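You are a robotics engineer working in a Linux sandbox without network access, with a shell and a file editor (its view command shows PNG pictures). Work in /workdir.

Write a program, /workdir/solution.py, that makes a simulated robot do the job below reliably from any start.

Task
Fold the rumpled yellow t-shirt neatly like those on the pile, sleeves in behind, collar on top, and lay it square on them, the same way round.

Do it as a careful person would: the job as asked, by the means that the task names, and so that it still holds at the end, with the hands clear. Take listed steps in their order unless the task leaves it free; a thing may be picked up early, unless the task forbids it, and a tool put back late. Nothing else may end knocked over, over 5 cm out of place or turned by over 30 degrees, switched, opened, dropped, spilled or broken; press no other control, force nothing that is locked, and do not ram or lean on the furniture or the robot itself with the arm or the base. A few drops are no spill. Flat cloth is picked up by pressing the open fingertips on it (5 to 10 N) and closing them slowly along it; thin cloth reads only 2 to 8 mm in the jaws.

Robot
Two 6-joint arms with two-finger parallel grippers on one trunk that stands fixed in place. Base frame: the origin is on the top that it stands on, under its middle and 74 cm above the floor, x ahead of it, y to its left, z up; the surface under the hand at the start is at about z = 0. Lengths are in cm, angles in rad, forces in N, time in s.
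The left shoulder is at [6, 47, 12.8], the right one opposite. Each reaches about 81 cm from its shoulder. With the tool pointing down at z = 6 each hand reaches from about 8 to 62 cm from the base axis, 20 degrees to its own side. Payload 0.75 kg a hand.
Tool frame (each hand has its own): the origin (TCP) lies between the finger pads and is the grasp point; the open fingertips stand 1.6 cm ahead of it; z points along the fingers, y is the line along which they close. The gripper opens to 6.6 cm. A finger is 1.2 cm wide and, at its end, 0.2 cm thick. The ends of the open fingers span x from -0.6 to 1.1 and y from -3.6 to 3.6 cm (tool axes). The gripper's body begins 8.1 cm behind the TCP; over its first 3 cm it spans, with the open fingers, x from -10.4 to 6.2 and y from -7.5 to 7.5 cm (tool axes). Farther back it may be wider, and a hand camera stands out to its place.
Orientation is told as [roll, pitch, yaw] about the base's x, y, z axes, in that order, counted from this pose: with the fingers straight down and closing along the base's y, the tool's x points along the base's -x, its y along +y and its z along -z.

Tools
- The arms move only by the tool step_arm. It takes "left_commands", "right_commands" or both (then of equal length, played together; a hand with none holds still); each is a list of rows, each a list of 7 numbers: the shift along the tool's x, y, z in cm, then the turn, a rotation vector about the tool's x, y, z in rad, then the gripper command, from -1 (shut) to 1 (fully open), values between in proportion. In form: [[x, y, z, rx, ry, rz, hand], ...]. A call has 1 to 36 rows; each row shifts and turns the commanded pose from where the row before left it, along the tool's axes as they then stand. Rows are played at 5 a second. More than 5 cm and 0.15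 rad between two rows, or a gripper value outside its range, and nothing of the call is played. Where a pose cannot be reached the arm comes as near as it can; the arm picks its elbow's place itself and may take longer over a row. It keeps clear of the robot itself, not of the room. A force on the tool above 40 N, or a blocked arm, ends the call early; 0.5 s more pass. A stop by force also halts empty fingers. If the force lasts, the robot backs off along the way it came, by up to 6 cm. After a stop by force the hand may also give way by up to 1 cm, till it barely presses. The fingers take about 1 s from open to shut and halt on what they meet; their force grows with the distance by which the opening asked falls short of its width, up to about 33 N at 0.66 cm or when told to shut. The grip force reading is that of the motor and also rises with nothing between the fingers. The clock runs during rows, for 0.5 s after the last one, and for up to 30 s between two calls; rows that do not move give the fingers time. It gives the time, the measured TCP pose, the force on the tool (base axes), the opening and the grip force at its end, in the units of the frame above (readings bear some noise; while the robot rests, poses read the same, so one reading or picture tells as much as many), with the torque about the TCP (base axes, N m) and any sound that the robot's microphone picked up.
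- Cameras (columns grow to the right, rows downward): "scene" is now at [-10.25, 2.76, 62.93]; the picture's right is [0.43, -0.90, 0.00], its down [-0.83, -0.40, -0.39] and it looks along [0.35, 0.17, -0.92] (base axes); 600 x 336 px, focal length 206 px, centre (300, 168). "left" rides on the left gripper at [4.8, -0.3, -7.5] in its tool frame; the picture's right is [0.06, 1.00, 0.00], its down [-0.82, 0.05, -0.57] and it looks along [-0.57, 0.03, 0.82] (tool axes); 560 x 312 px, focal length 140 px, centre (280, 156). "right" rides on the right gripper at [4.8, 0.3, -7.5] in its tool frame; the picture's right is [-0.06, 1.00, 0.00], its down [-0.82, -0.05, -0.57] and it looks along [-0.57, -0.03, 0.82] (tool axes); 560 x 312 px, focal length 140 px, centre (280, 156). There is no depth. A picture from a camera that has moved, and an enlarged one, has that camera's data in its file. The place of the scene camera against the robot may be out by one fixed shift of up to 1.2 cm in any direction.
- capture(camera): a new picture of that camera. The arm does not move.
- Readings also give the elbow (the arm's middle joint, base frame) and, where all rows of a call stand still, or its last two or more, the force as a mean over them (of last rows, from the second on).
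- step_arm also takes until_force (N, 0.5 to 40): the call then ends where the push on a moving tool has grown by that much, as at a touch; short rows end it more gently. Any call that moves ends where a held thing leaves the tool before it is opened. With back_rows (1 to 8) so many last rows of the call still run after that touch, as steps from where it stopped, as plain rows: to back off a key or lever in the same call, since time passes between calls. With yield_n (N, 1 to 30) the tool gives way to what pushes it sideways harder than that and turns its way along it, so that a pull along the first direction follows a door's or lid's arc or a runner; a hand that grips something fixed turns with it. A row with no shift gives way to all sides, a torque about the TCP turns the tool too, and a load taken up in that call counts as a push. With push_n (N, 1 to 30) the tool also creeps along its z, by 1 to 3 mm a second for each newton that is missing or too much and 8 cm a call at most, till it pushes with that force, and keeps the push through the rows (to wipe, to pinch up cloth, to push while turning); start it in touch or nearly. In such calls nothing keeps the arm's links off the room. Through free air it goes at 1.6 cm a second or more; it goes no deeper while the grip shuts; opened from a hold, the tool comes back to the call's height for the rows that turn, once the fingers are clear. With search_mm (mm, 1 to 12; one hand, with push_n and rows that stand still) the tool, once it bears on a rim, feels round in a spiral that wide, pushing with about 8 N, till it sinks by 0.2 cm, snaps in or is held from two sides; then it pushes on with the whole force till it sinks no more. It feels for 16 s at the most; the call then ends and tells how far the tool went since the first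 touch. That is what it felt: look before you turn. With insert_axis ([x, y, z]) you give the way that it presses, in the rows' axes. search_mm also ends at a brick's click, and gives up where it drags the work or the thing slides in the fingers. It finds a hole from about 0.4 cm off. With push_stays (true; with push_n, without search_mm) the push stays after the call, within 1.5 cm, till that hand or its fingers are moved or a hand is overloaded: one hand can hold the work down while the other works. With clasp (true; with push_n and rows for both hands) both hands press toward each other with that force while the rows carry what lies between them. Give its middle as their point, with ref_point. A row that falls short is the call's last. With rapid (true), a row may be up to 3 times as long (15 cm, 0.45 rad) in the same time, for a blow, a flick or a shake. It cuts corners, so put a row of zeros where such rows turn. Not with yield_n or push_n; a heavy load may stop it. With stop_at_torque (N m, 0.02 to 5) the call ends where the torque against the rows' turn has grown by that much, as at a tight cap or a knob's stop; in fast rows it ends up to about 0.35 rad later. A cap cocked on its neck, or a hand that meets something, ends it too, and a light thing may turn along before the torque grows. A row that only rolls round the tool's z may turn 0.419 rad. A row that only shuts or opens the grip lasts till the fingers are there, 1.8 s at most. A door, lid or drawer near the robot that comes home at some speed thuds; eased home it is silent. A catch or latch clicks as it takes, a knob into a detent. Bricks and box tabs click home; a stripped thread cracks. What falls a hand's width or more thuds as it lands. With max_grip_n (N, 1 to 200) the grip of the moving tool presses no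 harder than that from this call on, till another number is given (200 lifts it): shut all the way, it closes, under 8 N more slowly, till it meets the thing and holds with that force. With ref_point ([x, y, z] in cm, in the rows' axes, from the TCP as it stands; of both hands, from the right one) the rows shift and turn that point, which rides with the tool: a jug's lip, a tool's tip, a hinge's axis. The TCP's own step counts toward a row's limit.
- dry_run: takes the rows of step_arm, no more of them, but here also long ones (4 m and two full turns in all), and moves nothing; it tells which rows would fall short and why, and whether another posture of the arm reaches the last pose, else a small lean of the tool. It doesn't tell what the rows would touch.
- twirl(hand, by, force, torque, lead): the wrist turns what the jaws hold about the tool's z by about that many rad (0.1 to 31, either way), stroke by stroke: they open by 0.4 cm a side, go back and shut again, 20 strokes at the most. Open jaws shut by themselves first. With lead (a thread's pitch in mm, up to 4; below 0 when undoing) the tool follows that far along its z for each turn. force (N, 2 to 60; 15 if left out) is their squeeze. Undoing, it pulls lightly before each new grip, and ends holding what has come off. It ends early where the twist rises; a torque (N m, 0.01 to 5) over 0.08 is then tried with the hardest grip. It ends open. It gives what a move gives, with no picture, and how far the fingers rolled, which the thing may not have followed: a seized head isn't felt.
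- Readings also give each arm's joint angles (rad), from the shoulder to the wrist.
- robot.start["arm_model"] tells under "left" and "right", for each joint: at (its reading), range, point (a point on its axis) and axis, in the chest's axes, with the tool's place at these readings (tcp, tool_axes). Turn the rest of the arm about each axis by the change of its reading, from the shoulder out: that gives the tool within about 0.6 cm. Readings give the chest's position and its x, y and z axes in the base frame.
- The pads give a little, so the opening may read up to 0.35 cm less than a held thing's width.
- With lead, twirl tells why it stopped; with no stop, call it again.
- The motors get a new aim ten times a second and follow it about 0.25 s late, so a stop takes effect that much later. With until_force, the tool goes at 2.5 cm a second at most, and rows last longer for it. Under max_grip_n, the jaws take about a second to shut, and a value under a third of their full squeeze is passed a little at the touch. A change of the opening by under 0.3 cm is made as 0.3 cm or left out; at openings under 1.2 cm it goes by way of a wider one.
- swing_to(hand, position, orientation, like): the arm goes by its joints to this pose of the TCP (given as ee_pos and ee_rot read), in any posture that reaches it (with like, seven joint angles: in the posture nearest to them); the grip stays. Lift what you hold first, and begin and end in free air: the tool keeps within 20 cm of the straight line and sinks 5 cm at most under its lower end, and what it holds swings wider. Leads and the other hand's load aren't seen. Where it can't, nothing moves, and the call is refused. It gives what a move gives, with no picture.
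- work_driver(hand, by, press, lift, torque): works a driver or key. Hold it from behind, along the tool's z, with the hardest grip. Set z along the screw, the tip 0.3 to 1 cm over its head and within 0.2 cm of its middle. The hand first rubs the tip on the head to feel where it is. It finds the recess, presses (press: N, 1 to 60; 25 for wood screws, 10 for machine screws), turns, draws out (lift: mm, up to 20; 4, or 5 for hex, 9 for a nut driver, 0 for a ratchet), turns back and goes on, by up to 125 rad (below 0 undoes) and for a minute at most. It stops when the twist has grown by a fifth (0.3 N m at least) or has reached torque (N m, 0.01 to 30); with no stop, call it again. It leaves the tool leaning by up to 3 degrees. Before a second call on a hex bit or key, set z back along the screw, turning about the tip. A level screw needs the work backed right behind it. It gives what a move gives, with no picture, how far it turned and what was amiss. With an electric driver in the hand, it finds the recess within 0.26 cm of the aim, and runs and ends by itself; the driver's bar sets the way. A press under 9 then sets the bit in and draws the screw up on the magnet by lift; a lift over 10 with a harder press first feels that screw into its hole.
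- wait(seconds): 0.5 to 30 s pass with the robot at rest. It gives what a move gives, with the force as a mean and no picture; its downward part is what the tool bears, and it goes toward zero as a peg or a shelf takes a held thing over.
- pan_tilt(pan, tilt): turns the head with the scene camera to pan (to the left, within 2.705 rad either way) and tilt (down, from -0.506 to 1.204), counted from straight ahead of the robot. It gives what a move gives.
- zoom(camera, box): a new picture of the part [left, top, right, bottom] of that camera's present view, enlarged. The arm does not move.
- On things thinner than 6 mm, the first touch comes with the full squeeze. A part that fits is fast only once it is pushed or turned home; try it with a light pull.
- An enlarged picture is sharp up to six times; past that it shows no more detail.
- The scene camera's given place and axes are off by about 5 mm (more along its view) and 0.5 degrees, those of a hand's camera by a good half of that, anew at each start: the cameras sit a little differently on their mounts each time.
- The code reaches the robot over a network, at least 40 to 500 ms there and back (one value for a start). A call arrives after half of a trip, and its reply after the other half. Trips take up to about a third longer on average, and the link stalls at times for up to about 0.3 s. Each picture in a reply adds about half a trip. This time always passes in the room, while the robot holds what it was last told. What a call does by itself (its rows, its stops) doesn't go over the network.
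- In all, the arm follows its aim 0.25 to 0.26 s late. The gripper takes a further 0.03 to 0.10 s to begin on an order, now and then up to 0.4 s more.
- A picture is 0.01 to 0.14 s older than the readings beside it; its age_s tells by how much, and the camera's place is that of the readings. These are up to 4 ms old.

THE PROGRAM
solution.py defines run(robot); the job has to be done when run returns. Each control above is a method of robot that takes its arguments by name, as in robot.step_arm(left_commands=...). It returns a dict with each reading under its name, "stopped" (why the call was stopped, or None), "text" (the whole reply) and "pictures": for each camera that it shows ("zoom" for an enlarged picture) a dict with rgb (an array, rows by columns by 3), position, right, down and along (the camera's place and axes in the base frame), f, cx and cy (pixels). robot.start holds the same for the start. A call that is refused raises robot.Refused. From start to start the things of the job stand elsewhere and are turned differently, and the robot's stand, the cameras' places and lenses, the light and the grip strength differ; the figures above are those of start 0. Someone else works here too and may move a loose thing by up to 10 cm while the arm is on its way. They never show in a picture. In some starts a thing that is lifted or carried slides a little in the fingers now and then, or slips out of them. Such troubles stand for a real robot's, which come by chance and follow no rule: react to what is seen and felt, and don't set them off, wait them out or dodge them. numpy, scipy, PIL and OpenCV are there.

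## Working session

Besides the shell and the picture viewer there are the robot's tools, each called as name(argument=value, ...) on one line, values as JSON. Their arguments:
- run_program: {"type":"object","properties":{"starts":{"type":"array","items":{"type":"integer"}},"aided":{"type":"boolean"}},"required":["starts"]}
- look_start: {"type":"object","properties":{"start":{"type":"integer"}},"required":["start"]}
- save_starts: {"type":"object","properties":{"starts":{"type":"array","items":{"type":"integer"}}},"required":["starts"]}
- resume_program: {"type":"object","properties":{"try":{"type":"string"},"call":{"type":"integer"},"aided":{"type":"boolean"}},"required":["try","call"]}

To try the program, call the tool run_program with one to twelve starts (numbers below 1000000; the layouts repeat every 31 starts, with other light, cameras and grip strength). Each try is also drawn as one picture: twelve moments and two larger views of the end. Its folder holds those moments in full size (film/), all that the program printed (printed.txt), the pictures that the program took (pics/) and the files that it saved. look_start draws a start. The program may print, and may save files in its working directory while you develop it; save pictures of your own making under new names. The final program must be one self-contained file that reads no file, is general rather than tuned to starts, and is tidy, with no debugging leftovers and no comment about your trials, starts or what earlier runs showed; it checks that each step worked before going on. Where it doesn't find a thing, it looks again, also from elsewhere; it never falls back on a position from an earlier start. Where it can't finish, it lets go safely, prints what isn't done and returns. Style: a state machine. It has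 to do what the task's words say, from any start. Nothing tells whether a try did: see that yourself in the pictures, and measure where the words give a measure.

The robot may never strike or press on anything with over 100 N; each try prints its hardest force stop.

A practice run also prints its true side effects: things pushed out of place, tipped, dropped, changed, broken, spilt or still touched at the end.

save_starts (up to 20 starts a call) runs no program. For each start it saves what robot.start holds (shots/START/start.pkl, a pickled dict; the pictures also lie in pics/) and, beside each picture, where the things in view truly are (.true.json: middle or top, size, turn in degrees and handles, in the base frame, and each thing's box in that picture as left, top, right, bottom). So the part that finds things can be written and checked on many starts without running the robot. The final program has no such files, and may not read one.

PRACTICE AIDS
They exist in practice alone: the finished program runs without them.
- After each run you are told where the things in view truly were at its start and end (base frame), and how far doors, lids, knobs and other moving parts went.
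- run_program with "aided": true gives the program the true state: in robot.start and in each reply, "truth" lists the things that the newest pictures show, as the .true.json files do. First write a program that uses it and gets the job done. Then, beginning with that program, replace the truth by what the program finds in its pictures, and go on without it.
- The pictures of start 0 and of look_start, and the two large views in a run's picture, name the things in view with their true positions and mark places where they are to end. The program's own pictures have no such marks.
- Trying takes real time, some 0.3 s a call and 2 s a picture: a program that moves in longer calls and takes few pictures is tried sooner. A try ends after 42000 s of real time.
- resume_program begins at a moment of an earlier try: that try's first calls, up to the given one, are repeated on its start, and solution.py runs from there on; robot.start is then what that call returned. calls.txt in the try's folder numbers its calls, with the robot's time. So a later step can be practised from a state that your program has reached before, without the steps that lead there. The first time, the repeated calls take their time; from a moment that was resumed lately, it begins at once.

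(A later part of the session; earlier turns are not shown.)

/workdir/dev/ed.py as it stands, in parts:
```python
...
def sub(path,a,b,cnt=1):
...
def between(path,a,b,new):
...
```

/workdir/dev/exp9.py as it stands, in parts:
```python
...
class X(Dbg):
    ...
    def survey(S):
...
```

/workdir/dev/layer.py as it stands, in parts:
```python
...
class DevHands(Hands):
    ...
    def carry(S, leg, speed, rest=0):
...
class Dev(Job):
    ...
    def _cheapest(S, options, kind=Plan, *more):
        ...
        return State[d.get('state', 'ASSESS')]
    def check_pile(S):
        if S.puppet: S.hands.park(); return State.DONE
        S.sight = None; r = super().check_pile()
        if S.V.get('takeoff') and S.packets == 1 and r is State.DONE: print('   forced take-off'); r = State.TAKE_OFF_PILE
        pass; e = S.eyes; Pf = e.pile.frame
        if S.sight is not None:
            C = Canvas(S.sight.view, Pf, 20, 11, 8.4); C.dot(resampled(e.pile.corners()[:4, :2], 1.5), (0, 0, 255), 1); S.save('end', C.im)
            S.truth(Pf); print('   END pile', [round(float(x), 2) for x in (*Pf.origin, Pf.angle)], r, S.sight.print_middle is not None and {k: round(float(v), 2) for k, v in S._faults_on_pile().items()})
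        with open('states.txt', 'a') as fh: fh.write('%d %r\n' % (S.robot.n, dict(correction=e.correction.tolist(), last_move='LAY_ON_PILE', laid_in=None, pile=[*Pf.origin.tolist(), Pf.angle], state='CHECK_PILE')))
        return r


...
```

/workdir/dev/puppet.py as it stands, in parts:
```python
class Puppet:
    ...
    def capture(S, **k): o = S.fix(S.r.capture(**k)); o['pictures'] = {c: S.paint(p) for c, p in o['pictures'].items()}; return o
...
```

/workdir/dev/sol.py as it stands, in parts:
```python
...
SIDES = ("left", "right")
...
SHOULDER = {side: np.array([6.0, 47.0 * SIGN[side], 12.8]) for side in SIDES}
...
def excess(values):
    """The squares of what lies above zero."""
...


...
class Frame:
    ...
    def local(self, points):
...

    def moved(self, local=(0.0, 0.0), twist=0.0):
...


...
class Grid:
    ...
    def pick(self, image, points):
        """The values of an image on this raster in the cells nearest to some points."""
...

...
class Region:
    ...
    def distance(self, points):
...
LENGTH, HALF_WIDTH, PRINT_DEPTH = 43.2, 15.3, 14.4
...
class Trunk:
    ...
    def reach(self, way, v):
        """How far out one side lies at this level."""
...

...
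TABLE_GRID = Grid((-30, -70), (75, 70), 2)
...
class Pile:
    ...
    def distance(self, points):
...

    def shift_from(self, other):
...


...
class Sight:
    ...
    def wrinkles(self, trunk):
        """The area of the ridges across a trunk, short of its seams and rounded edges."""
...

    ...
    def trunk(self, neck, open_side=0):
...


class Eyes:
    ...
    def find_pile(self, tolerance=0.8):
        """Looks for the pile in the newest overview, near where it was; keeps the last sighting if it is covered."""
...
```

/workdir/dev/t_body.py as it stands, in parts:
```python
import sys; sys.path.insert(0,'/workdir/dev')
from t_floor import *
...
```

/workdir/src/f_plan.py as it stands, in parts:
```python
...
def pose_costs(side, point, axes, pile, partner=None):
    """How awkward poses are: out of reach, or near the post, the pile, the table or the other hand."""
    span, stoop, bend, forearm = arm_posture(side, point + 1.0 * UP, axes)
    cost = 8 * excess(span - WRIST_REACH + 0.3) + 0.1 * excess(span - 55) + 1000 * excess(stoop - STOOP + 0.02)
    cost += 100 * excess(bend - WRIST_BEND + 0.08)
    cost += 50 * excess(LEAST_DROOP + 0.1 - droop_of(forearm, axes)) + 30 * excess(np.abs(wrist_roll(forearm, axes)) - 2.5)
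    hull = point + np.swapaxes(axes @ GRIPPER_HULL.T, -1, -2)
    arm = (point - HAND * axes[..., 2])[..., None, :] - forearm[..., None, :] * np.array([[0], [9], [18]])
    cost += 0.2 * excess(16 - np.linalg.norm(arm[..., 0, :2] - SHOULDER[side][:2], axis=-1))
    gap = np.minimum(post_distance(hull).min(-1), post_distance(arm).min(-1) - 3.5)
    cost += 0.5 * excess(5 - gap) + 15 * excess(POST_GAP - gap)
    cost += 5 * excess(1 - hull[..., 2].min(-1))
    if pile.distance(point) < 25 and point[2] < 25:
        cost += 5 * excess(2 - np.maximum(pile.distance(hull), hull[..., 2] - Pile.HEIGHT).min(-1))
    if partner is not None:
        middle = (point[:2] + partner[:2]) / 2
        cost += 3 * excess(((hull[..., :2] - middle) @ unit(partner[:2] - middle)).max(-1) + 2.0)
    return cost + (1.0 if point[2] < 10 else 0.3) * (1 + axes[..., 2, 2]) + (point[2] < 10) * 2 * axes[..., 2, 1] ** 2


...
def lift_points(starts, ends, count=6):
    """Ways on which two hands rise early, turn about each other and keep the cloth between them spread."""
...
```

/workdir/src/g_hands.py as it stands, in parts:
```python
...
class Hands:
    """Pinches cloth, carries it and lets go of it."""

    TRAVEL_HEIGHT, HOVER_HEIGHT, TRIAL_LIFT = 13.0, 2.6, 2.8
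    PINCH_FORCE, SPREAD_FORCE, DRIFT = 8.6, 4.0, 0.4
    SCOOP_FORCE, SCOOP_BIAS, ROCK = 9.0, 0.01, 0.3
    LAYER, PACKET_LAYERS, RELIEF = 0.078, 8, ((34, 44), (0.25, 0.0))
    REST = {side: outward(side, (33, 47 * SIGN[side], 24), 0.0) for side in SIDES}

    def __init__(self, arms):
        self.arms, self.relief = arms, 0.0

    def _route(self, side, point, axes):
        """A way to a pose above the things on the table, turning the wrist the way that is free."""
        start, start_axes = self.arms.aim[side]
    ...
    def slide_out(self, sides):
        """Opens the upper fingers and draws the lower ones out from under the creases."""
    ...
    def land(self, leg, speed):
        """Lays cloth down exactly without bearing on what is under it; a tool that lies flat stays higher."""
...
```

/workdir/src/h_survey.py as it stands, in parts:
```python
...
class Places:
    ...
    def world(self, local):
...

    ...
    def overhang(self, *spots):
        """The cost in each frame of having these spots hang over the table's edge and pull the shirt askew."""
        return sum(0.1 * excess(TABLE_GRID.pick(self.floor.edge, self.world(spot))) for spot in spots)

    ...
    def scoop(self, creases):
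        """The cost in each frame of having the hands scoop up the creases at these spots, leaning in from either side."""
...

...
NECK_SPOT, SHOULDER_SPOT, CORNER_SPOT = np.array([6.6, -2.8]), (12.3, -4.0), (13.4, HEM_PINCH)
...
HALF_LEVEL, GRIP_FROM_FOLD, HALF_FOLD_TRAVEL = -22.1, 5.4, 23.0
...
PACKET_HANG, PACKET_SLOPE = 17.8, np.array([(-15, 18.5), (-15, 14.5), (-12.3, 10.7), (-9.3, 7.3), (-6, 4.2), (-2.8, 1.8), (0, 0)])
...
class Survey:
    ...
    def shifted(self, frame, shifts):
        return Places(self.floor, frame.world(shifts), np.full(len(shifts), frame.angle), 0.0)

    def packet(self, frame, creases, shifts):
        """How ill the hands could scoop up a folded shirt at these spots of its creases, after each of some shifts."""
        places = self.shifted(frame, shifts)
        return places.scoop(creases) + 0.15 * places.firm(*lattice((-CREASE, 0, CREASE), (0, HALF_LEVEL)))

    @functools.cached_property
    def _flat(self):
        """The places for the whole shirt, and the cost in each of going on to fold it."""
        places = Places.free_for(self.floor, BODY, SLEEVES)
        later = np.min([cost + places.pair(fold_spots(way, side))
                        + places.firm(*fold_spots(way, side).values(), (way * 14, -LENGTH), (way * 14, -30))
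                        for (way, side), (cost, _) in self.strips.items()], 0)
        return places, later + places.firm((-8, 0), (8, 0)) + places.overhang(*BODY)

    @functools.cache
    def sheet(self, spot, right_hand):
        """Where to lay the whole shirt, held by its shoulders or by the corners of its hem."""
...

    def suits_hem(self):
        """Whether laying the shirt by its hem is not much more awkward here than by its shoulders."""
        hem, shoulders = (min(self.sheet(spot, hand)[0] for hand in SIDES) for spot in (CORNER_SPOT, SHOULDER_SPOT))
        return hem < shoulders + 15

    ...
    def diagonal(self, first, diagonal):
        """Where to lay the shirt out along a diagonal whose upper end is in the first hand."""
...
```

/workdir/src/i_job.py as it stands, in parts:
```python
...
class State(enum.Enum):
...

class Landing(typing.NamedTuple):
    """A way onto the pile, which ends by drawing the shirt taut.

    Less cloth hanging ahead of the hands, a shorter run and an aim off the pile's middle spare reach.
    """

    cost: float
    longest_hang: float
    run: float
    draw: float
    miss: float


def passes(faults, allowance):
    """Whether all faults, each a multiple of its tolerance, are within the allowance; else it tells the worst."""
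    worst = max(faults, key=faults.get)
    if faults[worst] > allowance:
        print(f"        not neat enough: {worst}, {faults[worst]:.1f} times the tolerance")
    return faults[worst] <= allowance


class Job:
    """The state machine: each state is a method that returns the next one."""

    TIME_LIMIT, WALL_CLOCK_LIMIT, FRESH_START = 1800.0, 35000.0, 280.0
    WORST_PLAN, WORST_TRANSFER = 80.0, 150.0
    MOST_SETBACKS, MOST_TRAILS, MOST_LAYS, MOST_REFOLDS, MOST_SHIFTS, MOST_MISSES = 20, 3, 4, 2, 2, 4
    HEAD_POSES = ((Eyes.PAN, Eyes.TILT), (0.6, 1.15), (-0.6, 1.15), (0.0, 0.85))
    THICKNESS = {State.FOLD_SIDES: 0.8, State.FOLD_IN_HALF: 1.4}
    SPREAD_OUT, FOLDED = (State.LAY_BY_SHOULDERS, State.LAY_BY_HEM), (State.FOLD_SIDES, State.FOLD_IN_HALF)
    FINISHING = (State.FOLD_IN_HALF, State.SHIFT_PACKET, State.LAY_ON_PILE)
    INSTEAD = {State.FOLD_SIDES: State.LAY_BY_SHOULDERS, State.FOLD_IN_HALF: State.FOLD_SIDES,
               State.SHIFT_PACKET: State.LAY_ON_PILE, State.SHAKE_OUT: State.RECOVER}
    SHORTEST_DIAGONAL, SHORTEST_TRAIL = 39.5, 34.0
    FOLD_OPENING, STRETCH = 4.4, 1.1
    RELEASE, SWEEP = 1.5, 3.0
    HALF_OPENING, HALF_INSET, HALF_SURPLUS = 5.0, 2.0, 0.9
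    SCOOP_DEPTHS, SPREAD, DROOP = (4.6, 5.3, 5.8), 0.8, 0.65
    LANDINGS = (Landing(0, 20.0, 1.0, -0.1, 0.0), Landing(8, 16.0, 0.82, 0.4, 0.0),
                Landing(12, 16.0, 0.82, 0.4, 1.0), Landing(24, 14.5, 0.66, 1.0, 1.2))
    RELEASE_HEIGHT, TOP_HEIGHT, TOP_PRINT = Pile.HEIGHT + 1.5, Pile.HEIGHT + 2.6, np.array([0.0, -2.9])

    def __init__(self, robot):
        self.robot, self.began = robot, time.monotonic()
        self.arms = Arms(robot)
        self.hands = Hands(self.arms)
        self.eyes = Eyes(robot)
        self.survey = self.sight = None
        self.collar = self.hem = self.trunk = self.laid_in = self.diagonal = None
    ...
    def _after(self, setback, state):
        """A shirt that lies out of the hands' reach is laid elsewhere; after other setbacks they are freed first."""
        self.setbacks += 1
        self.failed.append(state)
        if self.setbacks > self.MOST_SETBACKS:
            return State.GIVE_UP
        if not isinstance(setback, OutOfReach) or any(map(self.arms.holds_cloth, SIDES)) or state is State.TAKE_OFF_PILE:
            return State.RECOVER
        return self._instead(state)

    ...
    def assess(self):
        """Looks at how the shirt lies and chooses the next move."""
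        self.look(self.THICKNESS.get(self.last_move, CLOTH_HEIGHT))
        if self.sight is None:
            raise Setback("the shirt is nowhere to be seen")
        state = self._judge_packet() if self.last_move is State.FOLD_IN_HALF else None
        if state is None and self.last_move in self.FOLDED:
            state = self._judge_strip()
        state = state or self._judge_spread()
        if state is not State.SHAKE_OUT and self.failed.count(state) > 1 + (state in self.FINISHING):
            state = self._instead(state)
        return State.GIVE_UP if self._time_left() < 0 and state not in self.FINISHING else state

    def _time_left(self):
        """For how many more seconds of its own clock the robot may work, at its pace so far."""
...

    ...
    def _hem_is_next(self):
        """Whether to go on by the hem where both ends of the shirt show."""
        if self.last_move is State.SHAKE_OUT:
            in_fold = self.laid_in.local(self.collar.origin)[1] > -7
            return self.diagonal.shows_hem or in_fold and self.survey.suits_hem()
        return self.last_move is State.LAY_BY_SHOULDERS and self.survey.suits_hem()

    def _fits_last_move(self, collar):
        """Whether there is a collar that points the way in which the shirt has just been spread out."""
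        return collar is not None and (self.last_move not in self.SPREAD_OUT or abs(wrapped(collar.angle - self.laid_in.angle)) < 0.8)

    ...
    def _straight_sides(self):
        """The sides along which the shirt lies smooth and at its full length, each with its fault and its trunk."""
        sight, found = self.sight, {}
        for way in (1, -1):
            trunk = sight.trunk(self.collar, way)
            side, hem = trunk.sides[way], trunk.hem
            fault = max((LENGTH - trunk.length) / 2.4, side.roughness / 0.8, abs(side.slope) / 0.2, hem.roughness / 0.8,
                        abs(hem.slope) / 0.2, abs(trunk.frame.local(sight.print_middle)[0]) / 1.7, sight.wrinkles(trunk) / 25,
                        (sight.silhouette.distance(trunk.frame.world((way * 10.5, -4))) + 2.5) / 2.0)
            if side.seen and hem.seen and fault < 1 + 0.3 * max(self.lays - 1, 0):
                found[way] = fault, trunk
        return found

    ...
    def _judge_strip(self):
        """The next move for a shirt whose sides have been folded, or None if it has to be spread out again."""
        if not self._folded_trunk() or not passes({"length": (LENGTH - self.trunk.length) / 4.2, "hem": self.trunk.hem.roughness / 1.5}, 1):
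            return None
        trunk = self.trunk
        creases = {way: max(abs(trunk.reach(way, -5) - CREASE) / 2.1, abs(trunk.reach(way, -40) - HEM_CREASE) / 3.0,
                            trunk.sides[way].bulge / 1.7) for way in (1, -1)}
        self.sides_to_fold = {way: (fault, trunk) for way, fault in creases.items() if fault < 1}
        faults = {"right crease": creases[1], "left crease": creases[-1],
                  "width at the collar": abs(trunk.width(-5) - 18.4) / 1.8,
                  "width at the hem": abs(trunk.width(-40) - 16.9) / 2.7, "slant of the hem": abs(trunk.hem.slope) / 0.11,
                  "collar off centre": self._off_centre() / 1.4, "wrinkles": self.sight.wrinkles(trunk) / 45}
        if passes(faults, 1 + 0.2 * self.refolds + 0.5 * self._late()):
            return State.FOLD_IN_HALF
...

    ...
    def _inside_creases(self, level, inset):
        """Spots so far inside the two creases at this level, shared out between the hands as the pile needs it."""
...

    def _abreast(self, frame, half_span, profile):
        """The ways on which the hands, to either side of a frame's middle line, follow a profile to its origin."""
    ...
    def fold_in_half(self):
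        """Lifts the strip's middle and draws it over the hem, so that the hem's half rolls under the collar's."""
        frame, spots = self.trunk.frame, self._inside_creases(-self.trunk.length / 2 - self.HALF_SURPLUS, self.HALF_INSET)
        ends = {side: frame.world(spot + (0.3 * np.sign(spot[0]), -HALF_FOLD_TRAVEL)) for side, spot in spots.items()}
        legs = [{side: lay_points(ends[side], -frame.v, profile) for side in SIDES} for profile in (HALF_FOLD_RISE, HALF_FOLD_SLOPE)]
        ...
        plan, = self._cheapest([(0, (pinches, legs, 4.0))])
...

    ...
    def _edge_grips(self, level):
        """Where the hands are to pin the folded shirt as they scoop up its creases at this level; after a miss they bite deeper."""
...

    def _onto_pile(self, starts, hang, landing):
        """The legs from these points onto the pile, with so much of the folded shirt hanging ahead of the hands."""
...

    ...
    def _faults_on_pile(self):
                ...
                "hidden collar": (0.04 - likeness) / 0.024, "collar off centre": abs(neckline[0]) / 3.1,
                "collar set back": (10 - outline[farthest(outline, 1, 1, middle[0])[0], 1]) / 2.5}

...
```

```bash
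cd /workdir; cat > /tmp/e36.py <<'E'
import sys; sys.path.insert(0,'/workdir/dev')
from ed import *
J,H,S,PL='src/i_job.py','src/g_hands.py','src/h_survey.py','src/f_plan.py'
between(J,'class Landing(typing.NamedTuple):','def passes(','''class Landing(typing.NamedTuple):
    """A way onto the pile; a shorter run and an aim off the pile's middle spare reach."""

    cost: float
    run: float
    miss: float


''')
between(J,'    LANDINGS = (','    RELEASE_HEIGHT,','''    LANDINGS = (Landing(0, 1.0, 0.0), Landing(5, 0.9, 0.0), Landing(10, 0.8, 0.0), Landing(16, 0.8, 0.8), Landing(26, 0.7, 1.0))
''')
sub(J,'SCOOP_DEPTHS, SPREAD, DROOP = (4.6, 5.3, 5.8)','SCOOP_DEPTHS, SPREAD, DROOP = (5.1, 5.6, 6.0)')
sub(H,'((34, 44), (0.25, 0.0))','((34, 44), (0.18, 0.0))')
between(J,'    def _onto_pile(','    def check_pile(','''    def _onto_pile(self, starts, hang):
        """The options for a plan from these points onto the pile, with so much of the folded shirt hanging ahead of the hands."""
        pile, half_span = self.eyes.pile.frame, np.linalg.norm(starts["left"] - starts["right"]) / 2
        far = max(SHOULDER.values(), key=lambda shoulder: np.linalg.norm(shoulder[:2] - pile.origin))
        for landing in self.LANDINGS:
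            aim = pile.moved((landing.miss * np.sign(pile.local(far)[0]), (GRIP_FROM_FOLD - hang) / 2))
            lay = self._abreast(aim, half_span, PACKET_SLOPE * (landing.run, hang / PACKET_HANG) + (0, self.RELEASE_HEIGHT))
            legs = [lift_points(starts, {side: way[0] for side, way in lay.items()}, 4), {side: way[1:] for side, way in lay.items()}]
            yield landing.cost, legs, self.DROOP * landing.run

    def _plan_transfer(self, hang):
        """The plan for scooping the folded shirt up so far from its collar's end and taking it onto the pile."""
        frame, grips = self.trunk.frame, self._edge_grips(self.trunk.top - hang)
        left, right = (frame.local(grips[side].point) for side in SIDES)
        heights = np.linspace(4, hang + self.RELEASE_HEIGHT - 1.3, 3)
        rise = self._abreast(frame.moved((left + right) / 2), abs(left[0] - right[0]) / 2 + self.SPREAD,
                             np.stack([-0.012 * heights ** 2, heights], -1))
        options = [(cost, (grips, [rise, *legs], self.survey.edge_of, droop))
                   for cost, legs, droop in self._onto_pile({side: way[-1] for side, way in rise.items()}, hang)]
        return self._cheapest(options, EdgePlan, self.WORST_TRANSFER)[0]

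    def lay_on_pile(self):
        """Lifts the folded shirt by its creases near the fold and lays it on the pile, collar first."""
        hang = min(self.trunk.top + self.trunk.length - GRIP_FROM_FOLD, PACKET_HANG + 1.5)
        plan = self._plan_transfer(hang)
        for count, side in enumerate(SIDES, 1):
            if not self.hands.scoop(side, *plan.starts[side]):
                self.misses += 1
                self.hands.slide_out(SIDES[:count])
                return State.ASSESS
        self.last_move = State.LAY_ON_PILE
        self.hands.carry(plan.legs[0], 3.0, rest=2)
        planned_for, aims = self.eyes.pile, self.arms.aim
        self.eyes.capture()
        self.eyes.find_pile(0.35)
        if self.eyes.pile.shift_from(planned_for) > 2.0:
            options = [(cost, (aims, legs, self.survey.edge_of, droop, plan.seats))
                       for cost, legs, droop in self._onto_pile({side: aims[side][0] for side in SIDES}, hang)]
            plan, = self._cheapest(options, EdgePlan, self.WORST_TRANSFER)
        else:
            self.eyes.pile = planned_for
        self.hands.carry(plan.legs[-2], 2.6, rest=3)
        self.hands.land(plan.legs[-1], 2.6)
        self.hands.slide_out(SIDES)
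        return State.CHECK_PILE

''')
sub(J,'abs(trunk.hem.slope) / 0.11','abs(trunk.hem.slope) / 0.17')
sub(J,'[0], 1]) / 2.5}','[0], 1]) / 2.8}')
between(J,'            fault = max((LENGTH - trunk.length) / 2.4','                found[way] = fault','''            fault = max((LENGTH - trunk.length) / 3.2, side.roughness / 0.8, abs(side.slope) / 0.2, hem.roughness / 0.8,
                        abs(hem.slope) / 0.2, abs(trunk.frame.local(sight.print_middle)[0]) / 1.7, sight.wrinkles(trunk) / 25,
                        (sight.silhouette.distance(trunk.frame.world([(-10.5, -4), (10.5, -4)])).max() + 2.5) / 2.0)
            if side.seen and hem.seen and fault < 1 + 0.3 * (max(self.lays - 1, 0) + len(self.failed)):
''')
sub(J,'''        frame, spots = self.trunk.frame, self._inside_creases(-self.trunk.length / 2 - self.HALF_SURPLUS, self.HALF_INSET)
''','''        level = min(-self.trunk.length / 2 - self.HALF_SURPLUS, HALF_LEVEL + 0.3)
        frame, spots = self.trunk.frame, self._inside_creases(level, self.HALF_INSET)
''')
between(J,'        if self.last_move is State.SHAKE_OUT:\n            in_fold','    def _fits_last_move','''        handicap = self.survey.handicap_of_hem()
        if self.last_move is State.SHAKE_OUT:
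            in_fold = self.laid_in.local(self.collar.origin)[1] > -7
            return self.diagonal.shows_hem or in_fold and handicap < 15
        return handicap < (15 if self.last_move is State.LAY_BY_SHOULDERS else -15)

''')
between(S,'    def suits_hem(self):','    @functools.cache\n    def diagonal','''    def handicap_of_hem(self):
        """How much more awkward it is on this table to lay the shirt by its hem than by its shoulders."""
        hem, shoulders = (min(self.sheet(spot, hand)[0] for hand in SIDES) for spot in (CORNER_SPOT, SHOULDER_SPOT))
        return hem - shoulders

''')
sub(S,'0.1 * excess(TABLE_GRID.pick(self.floor.edge, self.world(spot)))','0.3 * excess(TABLE_GRID.pick(self.floor.edge, self.world(spot)) - 1.5)')
sub(J,'if self.setbacks > self.MOST_SETBACKS:','if self.setbacks > self.MOST_SETBACKS or self.failed.count(State.ASSESS) > 2:')
sub(J,'return State.GIVE_UP if self._time_left() < 0 and state not in self.FINISHING else state','return state if self._time_left() + self.GRACE * (state in self.FINISHING) > 0 else State.GIVE_UP')
sub(J,'TIME_LIMIT, WALL_CLOCK_LIMIT, FRESH_START = 1800.0, 35000.0, 280.0','TIME_LIMIT, WALL_CLOCK_LIMIT, FRESH_START, GRACE = 1800.0, 35000.0, 280.0, 80.0')
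sub(PL,'''    cost += 0.2 * excess(16 - np.linalg.norm(arm[..., 0, :2] - SHOULDER[side][:2], axis=-1))
''','''    cost += 0.3 * excess(16 - np.linalg.norm(arm[..., 0, :2] - SHOULDER[side][:2], axis=-1))
    if point[2] < 10:
        cost += excess(11.5 - np.linalg.norm(hull[..., :2] - SHOULDER[side][:2], axis=-1).min(-1))
''')
E
python /tmp/e36.py; grep -n "suits_hem\|_plan_transfer\|_onto_pile" dev/layer.py dev/puppet.py src/*; cat dev/layer.py | head -150
```

```text
src/i_job.py:511:    def _onto_pile(self, starts, hang):
src/i_job.py:521:    def _plan_transfer(self, hang):
src/i_job.py:529:                   for cost, legs, droop in self._onto_pile({side: way[-1] for side, way in rise.items()}, hang)]
src/i_job.py:535:        plan = self._plan_transfer(hang)
src/i_job.py:548:                       for cost, legs, droop in self._onto_pile({side: aims[side][0] for side in SIDES}, hang)]


# ================================================================ development layer
import json, os, re, sys, time, traceback
np.set_printoptions(precision=1, suppress=True, linewidth=220)


class Spy:
    def __init__(S, r): S.r = r; S.began = time.time(); S.start = r.start; S.Refused = r.Refused; S.n = 0; S.t = r.start.get('time', 0); S.last = None; S.truth = None; S.times = open('times.txt', 'w')
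    def __getattr__(S, k):
        f = getattr(S.r, k)
        def g(**a):
            if time.time() - S.began > BASE['cut']: raise TimeoutError('cut')
            t = time.time(); o = f(**a); S.n += 1; dt = time.time() - t
            S.times.write('%d %s %d %.1f %.0f\n' % (S.n, k, len(a.get('left_commands') or a.get('right_commands') or ()), o.get('time', S.t) - S.t, dt)); S.times.flush()
            if dt > 330: print('   SLOW', S.n, k, '%.1f s sim %.0f s real' % (o.get('time', S.t) - S.t, dt), flush=True)
            S.t = o.get('time', S.t)
            if k in ('capture', 'zoom') and o.get('truth'):
                S.truth = [t for t in o['truth'] if t.get('name') == 'yellow t-shirt']
                with open('truth.txt', 'a') as fh: fh.write('%d %s\n' % (S.n, json.dumps([t for t in o['truth'] if 't-shirt' in t.get('name', '')])))
            if k in ('step_arm', 'swing_to'):
                S.last = o; extra = [l for l in o.get('text', '').split('\n') if not re.match(r'(time|left_|right_|chest|head|left joints|right joints)', l)]
                extra = [l for l in extra if 'so far' not in l]
                if extra: print('   TEXT', S.n, ' / '.join(extra)[:330], flush=True)
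            return o
        return g


class Canvas:
    def __init__(S, view, frame, half=32, ppc=7, z=0.4):
        S.f = frame; S.half = half; S.ppc = ppc; t = (np.arange(2 * half * ppc) + .5) / ppc - half
        S.im = view.sample(view.rgb, at_height(S.f.world(np.stack(np.meshgrid(t, -t), -1)), z))[..., ::-1].copy()
    def px(S, p): l = S.f.local(p); return np.round(np.stack([l[..., 0] + S.half, S.half - l[..., 1]], -1) * S.ppc - .5).astype(np.int32)
    def dot(S, p, col, r=3):
        for q in np.atleast_2d(S.px(np.array(p))): cv2.circle(S.im, tuple(map(int, q)), r, col, -1)


class DevHands(Hands):
    def logged(S, f, poses, thick, *args):
        a = S.arms; j = S.job; S.L = {s: [] for s in poses}; flush = a.flush; t = j.robot.t
        def logged():
            flush()
            for s, (p, _) in poses.items():
                shut = a.opening[s] == 0
                S.L[s].append('z%.1f F%.0f' % (a.place(s)[2], a.reading[s + '_ft_force'][2]) + (' e%s W%.2f' % ((a.place(s) - p)[:2], a.width(s)) if shut else ''))
        a.flush = logged
        try: return f(poses, *args)
        finally:
            a.flush = flush
            for s, (p, A) in poses.items():
                print('     press %s r=%.0f tilt=%.0f' % (s[0], np.linalg.norm((p - SHOULDER[s])[:2]), np.degrees(np.linalg.norm(lean_of(A)))), '>'.join(S.L[s]), '%.0fs' % (j.robot.t - t), flush=True)
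                j.dots.append((a.place(s), (0, 0, 255)))
    def pinch(S, poses, opening, both=()): S.logged(super().pinch, poses, False, opening, both)
    def scoop(S, side, point, axes): return S.logged(lambda poses: Hands.scoop(S, side, point, axes), {side: (point, axes)}, True)
    def carry(S, leg, speed, rest=0):
        a = S.arms; j = S.job; late = j.last_move is State.LAY_ON_PILE and len(leg) == 2
        if j.V.get('verbose'):
            c = [max(float(pose_costs(s, *leg[s][k], j.eyes.pile, leg[OTHER[s]][k][0] if len(leg) == 2 else None)) for s in leg) for k in range(len(next(iter(leg.values()))))]
            if max(c) > 6: print('     costs', np.round(c))
        super().carry(leg, speed, rest)
        if j.V.get('verbose') == 1: print('     carry', j.clock(), ' | '.join('%s %s lag%s w%.2f q%s' % (s[0], a.place(s), a.lag(s), a.width(s), np.array(a.reading[s + '_joint angles'])[[0, 1, 3, 4, 5, 6]]) for s in leg))
        if j.last_move is State.FOLD_SIDES and len(leg['left']) == 1 and not j.puppet and a.place('left')[2] > 5:
            q = (a.place('left') + a.place('right')) / 2; j.snap('fan', at_height(q, 5), 26); j.truth(j.laid_in, q)
        if late and not j.puppet:
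            q = (a.place('left') + a.place('right')) / 2; j.snap('held', at_height(q, q[2] / 2 + 2), max(22, q[2] * .7))
            j.truth(j.laid_in if j.last_move is State.FOLD_IN_HALF else Frame(q[:2], heading(a.place('left') - a.place('right')) + QUARTER * j.survey.edge_of['left']), q)
    def lay(S, leg, speed, *more, **k):
        super().lay(leg, speed, *more, **k); a = S.arms; j = S.job
        print('     laid', j.clock(), ' | '.join('%s err%s w%.2f' % (s[0], a.place(s) - leg[s][-1][0], a.width(s)) for s in leg), flush=True); j.dots = [(a.place(s), (255, 0, 0)) for s in leg]


class Dev(Job):
    def __init__(S, robot, V, puppet=None):
        super().__init__(Spy(robot)); S.V = V; S.hands = DevHands(S.arms); S.hands.job = S; S.t0 = time.time(); S.k = 0; S.dots = []; S.puppet = puppet
        for k, v in V.items():
            for o in (S, S.hands):
                if hasattr(o, k): setattr(o, k, v)
            if k in globals(): globals()[k] = np.array(v) if isinstance(v, list) else v
        find = S.eyes.find_pile
        def logged(*a):
            p = S.eyes.pile; e = find(*a); d = S.eyes.pile.shift_from(p) if p else 0
            if a or d > .5 or e > .3: print('   find_pile err %.2f shift %.1f' % (e, d))
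            return e
        S.eyes.find_pile = logged
        for st in State: setattr(S, st.value, S.wrap(st, getattr(S, st.value)))
    def truth(S, F, hands=None):
        L = lambda p: '(%.1f %.1f %.1f)' % (*F.local(p), p[2])
        for t in S.robot.truth or []: print('       truth', '' if hands is None else 'hands' + L(hands), 'neck', L(t['neck']) if 'neck' in t else '', 'own', ' '.join(map(L, t.get('own_corners', []))), 'top', t.get('top_z'), 'open', t.get('lies_open'), '' if hands is not None else 'corners ' + ' '.join(map(L, t.get('corners', []))), flush=True)
    def clock(S): return '[%d] %.0fs/%.0f' % (S.robot.n, S.robot.t, time.time() - S.t0)
    def wrap(S, st, f):
        def g():
            if st is not State.ASSESS: print(S.clock(), st.name, flush=True)
            try: r = f()
            except (Setback, S.robot.Refused):
                a = S.arms; print('   SETBACK', S.clock(), ' | '.join('%s %s w%.2f q%s' % (s[0], a.place(s), a.width(s), np.array(a.reading[s + '_joint angles'])[[0, 1, 3, 4, 5, 6]]) for s in SIDES), flush=True)
                if not S.puppet: S.snap('setback')
                raise
            if S.puppet: S.puppet.after(st, S)
            return r
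        return g
    def save(S, tag, im): S.k += 1; cv2.imwrite(f'd{S.k:02d}_{tag}.png', im)
    def snap(S, tag, pt=None, m=20, hands=()):
        e = S.eyes
        if pt is None: S.save(tag, S.robot.capture(camera='scene')['pictures']['scene']['rgb'][:, 130:470, ::-1].copy())
        else: S.save(tag, e.enlarge(np.array([pt + m * UP * .7, pt - m * UP * .7]), m * .6)['rgb'][:, 132:468, ::-1].copy())
        for s in hands: S.save(tag + '_' + s, S.robot.capture(camera=s)['pictures'][s]['rgb'][:, 100:460, ::-1].copy())
    def calibrate(S):
        if S.puppet: S.eyes.turn_head(); S.hands.go(Hands.REST, dict.fromkeys(SIDES, 0.0)); S.eyes.calibrated = True; return State.ASSESS
        r = super().calibrate(); print('   cal', [round(float(x), 4) for x in S.eyes.correction]); return r
    def _cheapest(S, options, kind=Plan, *more):
        t = time.process_time()
        try: best = super()._cheapest(options, kind, *more)
        except OutOfReach:
            print('   no plan', [(round(float(o[0]), 1), round(kind(S.eyes.pile, *o[1]).cost, 1)) for o in options]); raise
        S.plan = p = best[0]
        def tell(s, k):
            (q, R), (o, _) = ([p.starts[x], *(l[x][-1] for l in p.legs)][k] for x in (s, OTHER[s] if len(p.starts) == 2 else s))
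            if kind is Plan or len(p.starts) == 1: return round(math.degrees(yaw_of(R))), round(math.degrees(np.linalg.norm(lean_of(R))))
            e = S.survey.edge_of[s]; sw, seat = p.seats[s]; B = turn(-heading(o - q) * UP) @ R @ seat.T; a = Rotation.from_matrix(B).as_euler('XZY', degrees=True)
            return '%.0f/%.0f/%.0f' % (-a[2] + 32, -e * a[0], -e * a[1]) if k else 'sw%.0f/%.0f' % (math.degrees(wrapped(heading(seat[:, 1]), math.pi)), math.degrees(math.asin(abs(seat[2, 0]) / .848)))
        print('   plan', [round(float(o[0]), 1) for o in options], round(p.cost, 1), *(['droop %.2f' % p.droop] if kind is EdgePlan else []), [(x.world((0, -21)).round().tolist(), round(math.degrees(x.angle))) if isinstance(x, Frame) else x for x in best[1:]],
              {s[0]: [tell(s, k) for k in range(len(p.legs) + 1)] for s in p.starts}, '%.1fs' % (time.process_time() - t), flush=True)
        if S.puppet: S.puppet.planned(S, best)
        return best
    def _judge_packet(S):
        r = super()._judge_packet(); t = S.trunk
        if S.V.get('reject') and S.packets == 1: print('   forced reset, was', r); return None
        if t is not None and t.length < 30: print('   packet', r, 'stay %.1f' % S.survey.packet(t.frame, S._inside_creases(GRIP_FROM_FOLD - t.length, 0), np.zeros((1, 2)))[0], {s: (round(float(c), 1), d) for s, (c, d) in S._shifts().items()})
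        return r
    def _draw_trail(S, c, cuff):
        r = super()._draw_trail(c, cuff)
        if S.puppet: S.puppet.trail(*r, cuff)
        return r
    def _far_end(S, trail):
        p = super()._far_end(trail); print('   far end', [round(float(np.linalg.norm(S.arms.place(s) - p.point) + 4), 1) for s in SIDES if S.arms.holds_cloth(s)], S.clock()); S.truth(trail); return p
    def _straight_sides(S):
        r = super()._straight_sides(); s = S.sight
        for w in (1, -1):
            t = s.trunk(S.collar, w); e = t.sides[w]
            print('     side %d: %s len %.1f side(r %.2f s %.2f%s) hem(r %.2f s %.2f%s) print %.1f wr %.0f shoulder %.1f' % (w, '%.2f' % r[w][0] if w in r else 'no', t.length, e.roughness, e.slope, '' if e.seen else ' unseen', t.hem.roughness, t.hem.slope, '' if t.hem.seen else ' unseen', t.frame.local(s.print_middle)[0], s.wrinkles(t), s.silhouette.distance(t.frame.world((w * 10.5, -4)))))
        return r
    def assess(S):
        S.trunk = None; first = S.survey is None; r = super().assess(); s = S.sight; t = S.trunk
        if first: print('   pile', S.eyes.pile.frame.origin, '%.0f' % math.degrees(S.eyes.pile.frame.angle), 'strips', {f'{k[0]}{k[1][0]}': (round(c, 1), F.world((0, -21)).round().tolist(), round(math.degrees(F.angle))) for k, (c, F) in S.survey.strips.items()})
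        o = '%s look area %.0f print %.0f' % (S.clock(), s.silhouette.area, len(s.print) / 36)
        if not t: o += ' collar %.2f %s hems %s' % (likely_collars(s.silhouette)[0][0], 'none' if S.collar is None else 'up' if S.face_up else 'down', [round(h[0], 1) for h in likely_hems(s.silhouette)[:2]])
        if t: o += ' | len %.1f top %.1f hem(r %.2f s %.2f) ' % (t.length, t.top, t.hem.roughness, t.hem.slope) + ' '.join('side%d(%.1f..%.1f r %.2f b %.1f%s)' % (w, t.reach(w, -5), t.reach(w, 3 - t.length), e.roughness, e.bulge, '' if e.seen else ' unseen') for w, e in t.sides.items()) + ' print %s wr %.0f' % (t.frame.local(s.print_middle), s.wrinkles(t))
        print(o, flush=True)
        if t or S.collar: S.truth(t.frame if t else S.collar)
        if t:
```

```bash
cd /workdir && ls src dev old | head -120 && wc -l src/*.py && cat dev/variants.py
```

```text
dev:
__pycache__
allfake.sh
brief.py
build.py
corr.pkl
devsol.py
draw.py
ed.py
ends.py
ends2.py
ends3.py
ends4.py
exp7.py
exp8.py
exp9.py
fake.py
fans.py
fanvs.py
fits007.pkl
fk.py
folded.py
landings.py
layer.py
layouts.py
lays.py
lib.py
looks.py
mkset.py
mont.py
past.py
piles.py
puppet.py
rect.py
scoops.py
sheet.py
sol.py
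spy.py
t_body.py
t_cal.py
t_collar.py
t_edge.py
t_fit.py
t_floor.py
t_over.py
t_sheet.py
t_sheet2.py
t_show.py
t_tab.py
t_transfer.py
tipcal.py
variants.py

old:
sol013.py
sol017.py
sol_010.py
src013
src015
src016
src017
src019
src020
src025
src026
src027
src030
src031
src032
src033
src034
src035
src_010
src_011
src_012a

src:
a_geometry.py
b_motion.py
c_vision.py
d_pattern.py
e_room.py
f_plan.py
g_hands.py
h_survey.py
i_job.py
   192 src/a_geometry.py
   154 src/b_motion.py
   126 src/c_vision.py
   149 src/d_pattern.py
   316 src/e_room.py
   222 src/f_plan.py
   211 src/g_hands.py
   259 src/h_survey.py
   622 src/i_job.py
  2251 total


BASE = dict(air=0, verbose=1, WALL_CLOCK_LIMIT=7000, FRESH_START=60, cut=7700)
VAR = {}
```

```bash
cd /workdir && cat dev/build.py && cat dev/allfake.sh
```

```text
import glob,sys
s=''.join(open(f).read() for f in sorted(glob.glob('/workdir/src/*.py')))
open('/workdir/dev/sol.py','w').write(s)
d=s+''.join(open('/workdir/dev/'+f).read() for f in('layer.py','puppet.py','variants.py'))
open('/workdir/dev/devsol.py','w').write(d)
if 'dev' in sys.argv: open('/workdir/solution.py','w').write(d)
if 'final' in sys.argv: open('/workdir/solution.py','w').write(s)
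#!/bin/bash
# usage: allfake.sh starts
cd /workdir; echo $1 | tr ',' '\n' | xargs -P2 -I{} sh -c 'python dev/fake.py {} "dict(TIME_LIMIT=600,FRESH_START=100,verbose=2,MOST_SETBACKS=1)" > /tmp/fake_{}.txt 2>&1'
python - $1 <<'PY'
import sys,re
for s in sys.argv[1].split(','):
    o=s.rjust(2)+' '; st=''
    for l in open(f'/tmp/fake_{s}.txt'):
        m=re.match(r'\[\d+\] \S+ ([A-Z_]+)$',l.strip())
        if m: st=m[1]; o+='' if st in('CALIBRATE','CHECK_PILE') else '|'+{'FOLD_SIDES':'fan','SHAKE_OUT':'sh','LAY_BY_SHOULDERS':'ls','LAY_BY_HEM':'lh','FOLD_FIRST_SIDE':'f1','FOLD_SECOND_SIDE':'f2','FOLD_IN_HALF':'half','SHIFT_PACKET':'shift','LAY_ON_PILE':'pile'}.get(st,st)+' '
        m=re.match(r'\s+plan \[(.*?)\] (\S+) (?:droop \S+ )?(\[.*?\]) \{',l)
        if m: o+='%.0f+%.0f '%(min(map(float,m[1].split(','))),float(m[2]))+(re.sub(r'\.0|[ \[\]\']','',m[3])+' ' if st in('FOLD_SIDES','FOLD_FIRST_SIDE','LAY_BY_SHOULDERS') else '')
        if 'no plan' in l: o+='NOPLAN'+l.split('plan')[1].strip()[:60]+' '
        if 'Error' in l: o+=l.strip()[:80]
    print(o[:420])
PY
```

```bash
cd /workdir && python dev/build.py && time bash dev/allfake.sh 0,2,13,25,313,327,330,1,10,18,23; grep -l Traceback /tmp/fake_*.txt
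```

```text
 0 |sh 29+3 20+1 |ls 19+4 (35,22,150) |fan 15+12 -1,(33,20,15),right |half 0+5 |shift 2+3 |pile 0+12 |DONE 
 2 |sh 11+0 10+0 |ls 8+1 (37,14,0) |fan 4+2 1,(35,15,15),right |half 0+3 |pile 0+12 |DONE 
13 |sh 3+0 3+1 |ls 3+1 (37,2,0) |fan 2+2 -1,(33,12,22),right |half 0+2 |pile 0+22 |DONE 
25 |sh 7+0 7+0 |ls 6+1 (35,12,0) |fan 2+2 1,(33,13,22),right |half 0+2 |pile 0+10 |DONE 
313 |sh 47+1 46+0 46+2 |ls 41+4 (22,-11,-98) |fan 6+0 1,(18,-15,-120),left |half 0+5 |pile 0+25 |DONE 
327 |sh 4+0 4+1 |ls 3+1 (37,4,0) |fan 2+2 -1,(33,10,15),right |half 0+2 |pile 0+42 |DONE 
330 |sh 7+0 7+0 |ls 5+1 (37,8,0) |fan 3+4 -1,(33,10,15),right |half 0+2 |pile 0+22 |DONE 
 1 |sh 89+1 91+0 90+1 |ls 79+5 (20,-11,-90) |fan 15+0 1,(16,-15,-112),left |half 0+5 |pile 0+22 |DONE 
10 |sh 132+1 136+7 128+2 |ls 119+2 (19,-18,-172) |lh 80+10 |RECOVER |lh 80+10 |GIVE_UP 
18 |sh 87+1 90+0 89+1 |ls 81+6 (18,-9,-90) |fan 17+1 1,(16,-13,-105),left |half 0+4 |pile 0+56 |DONE 
23 |sh 198+1 195+0 211+1 |ls 174+5 (17,-22,-7) |fan 120+16 -1,(15,-17,172),right |half 0+7 |pile 0+10 |DONE 
/tmp/fake_11.txt
/tmp/fake_12.txt
/tmp/fake_14.txt
/tmp/fake_15.txt
/tmp/fake_16.txt
/tmp/fake_17.txt
/tmp/fake_21.txt
/tmp/fake_24.txt
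/tmp/fake_26.txt
/tmp/fake_27.txt
/tmp/fake_29.txt
/tmp/fake_3.txt
/tmp/fake_4.txt
/tmp/fake_7.txt
/tmp/fake_8.txt
/tmp/fake_9.txt
real	1m36.509s
user	2m58.345s
sys	0m3.075s
```

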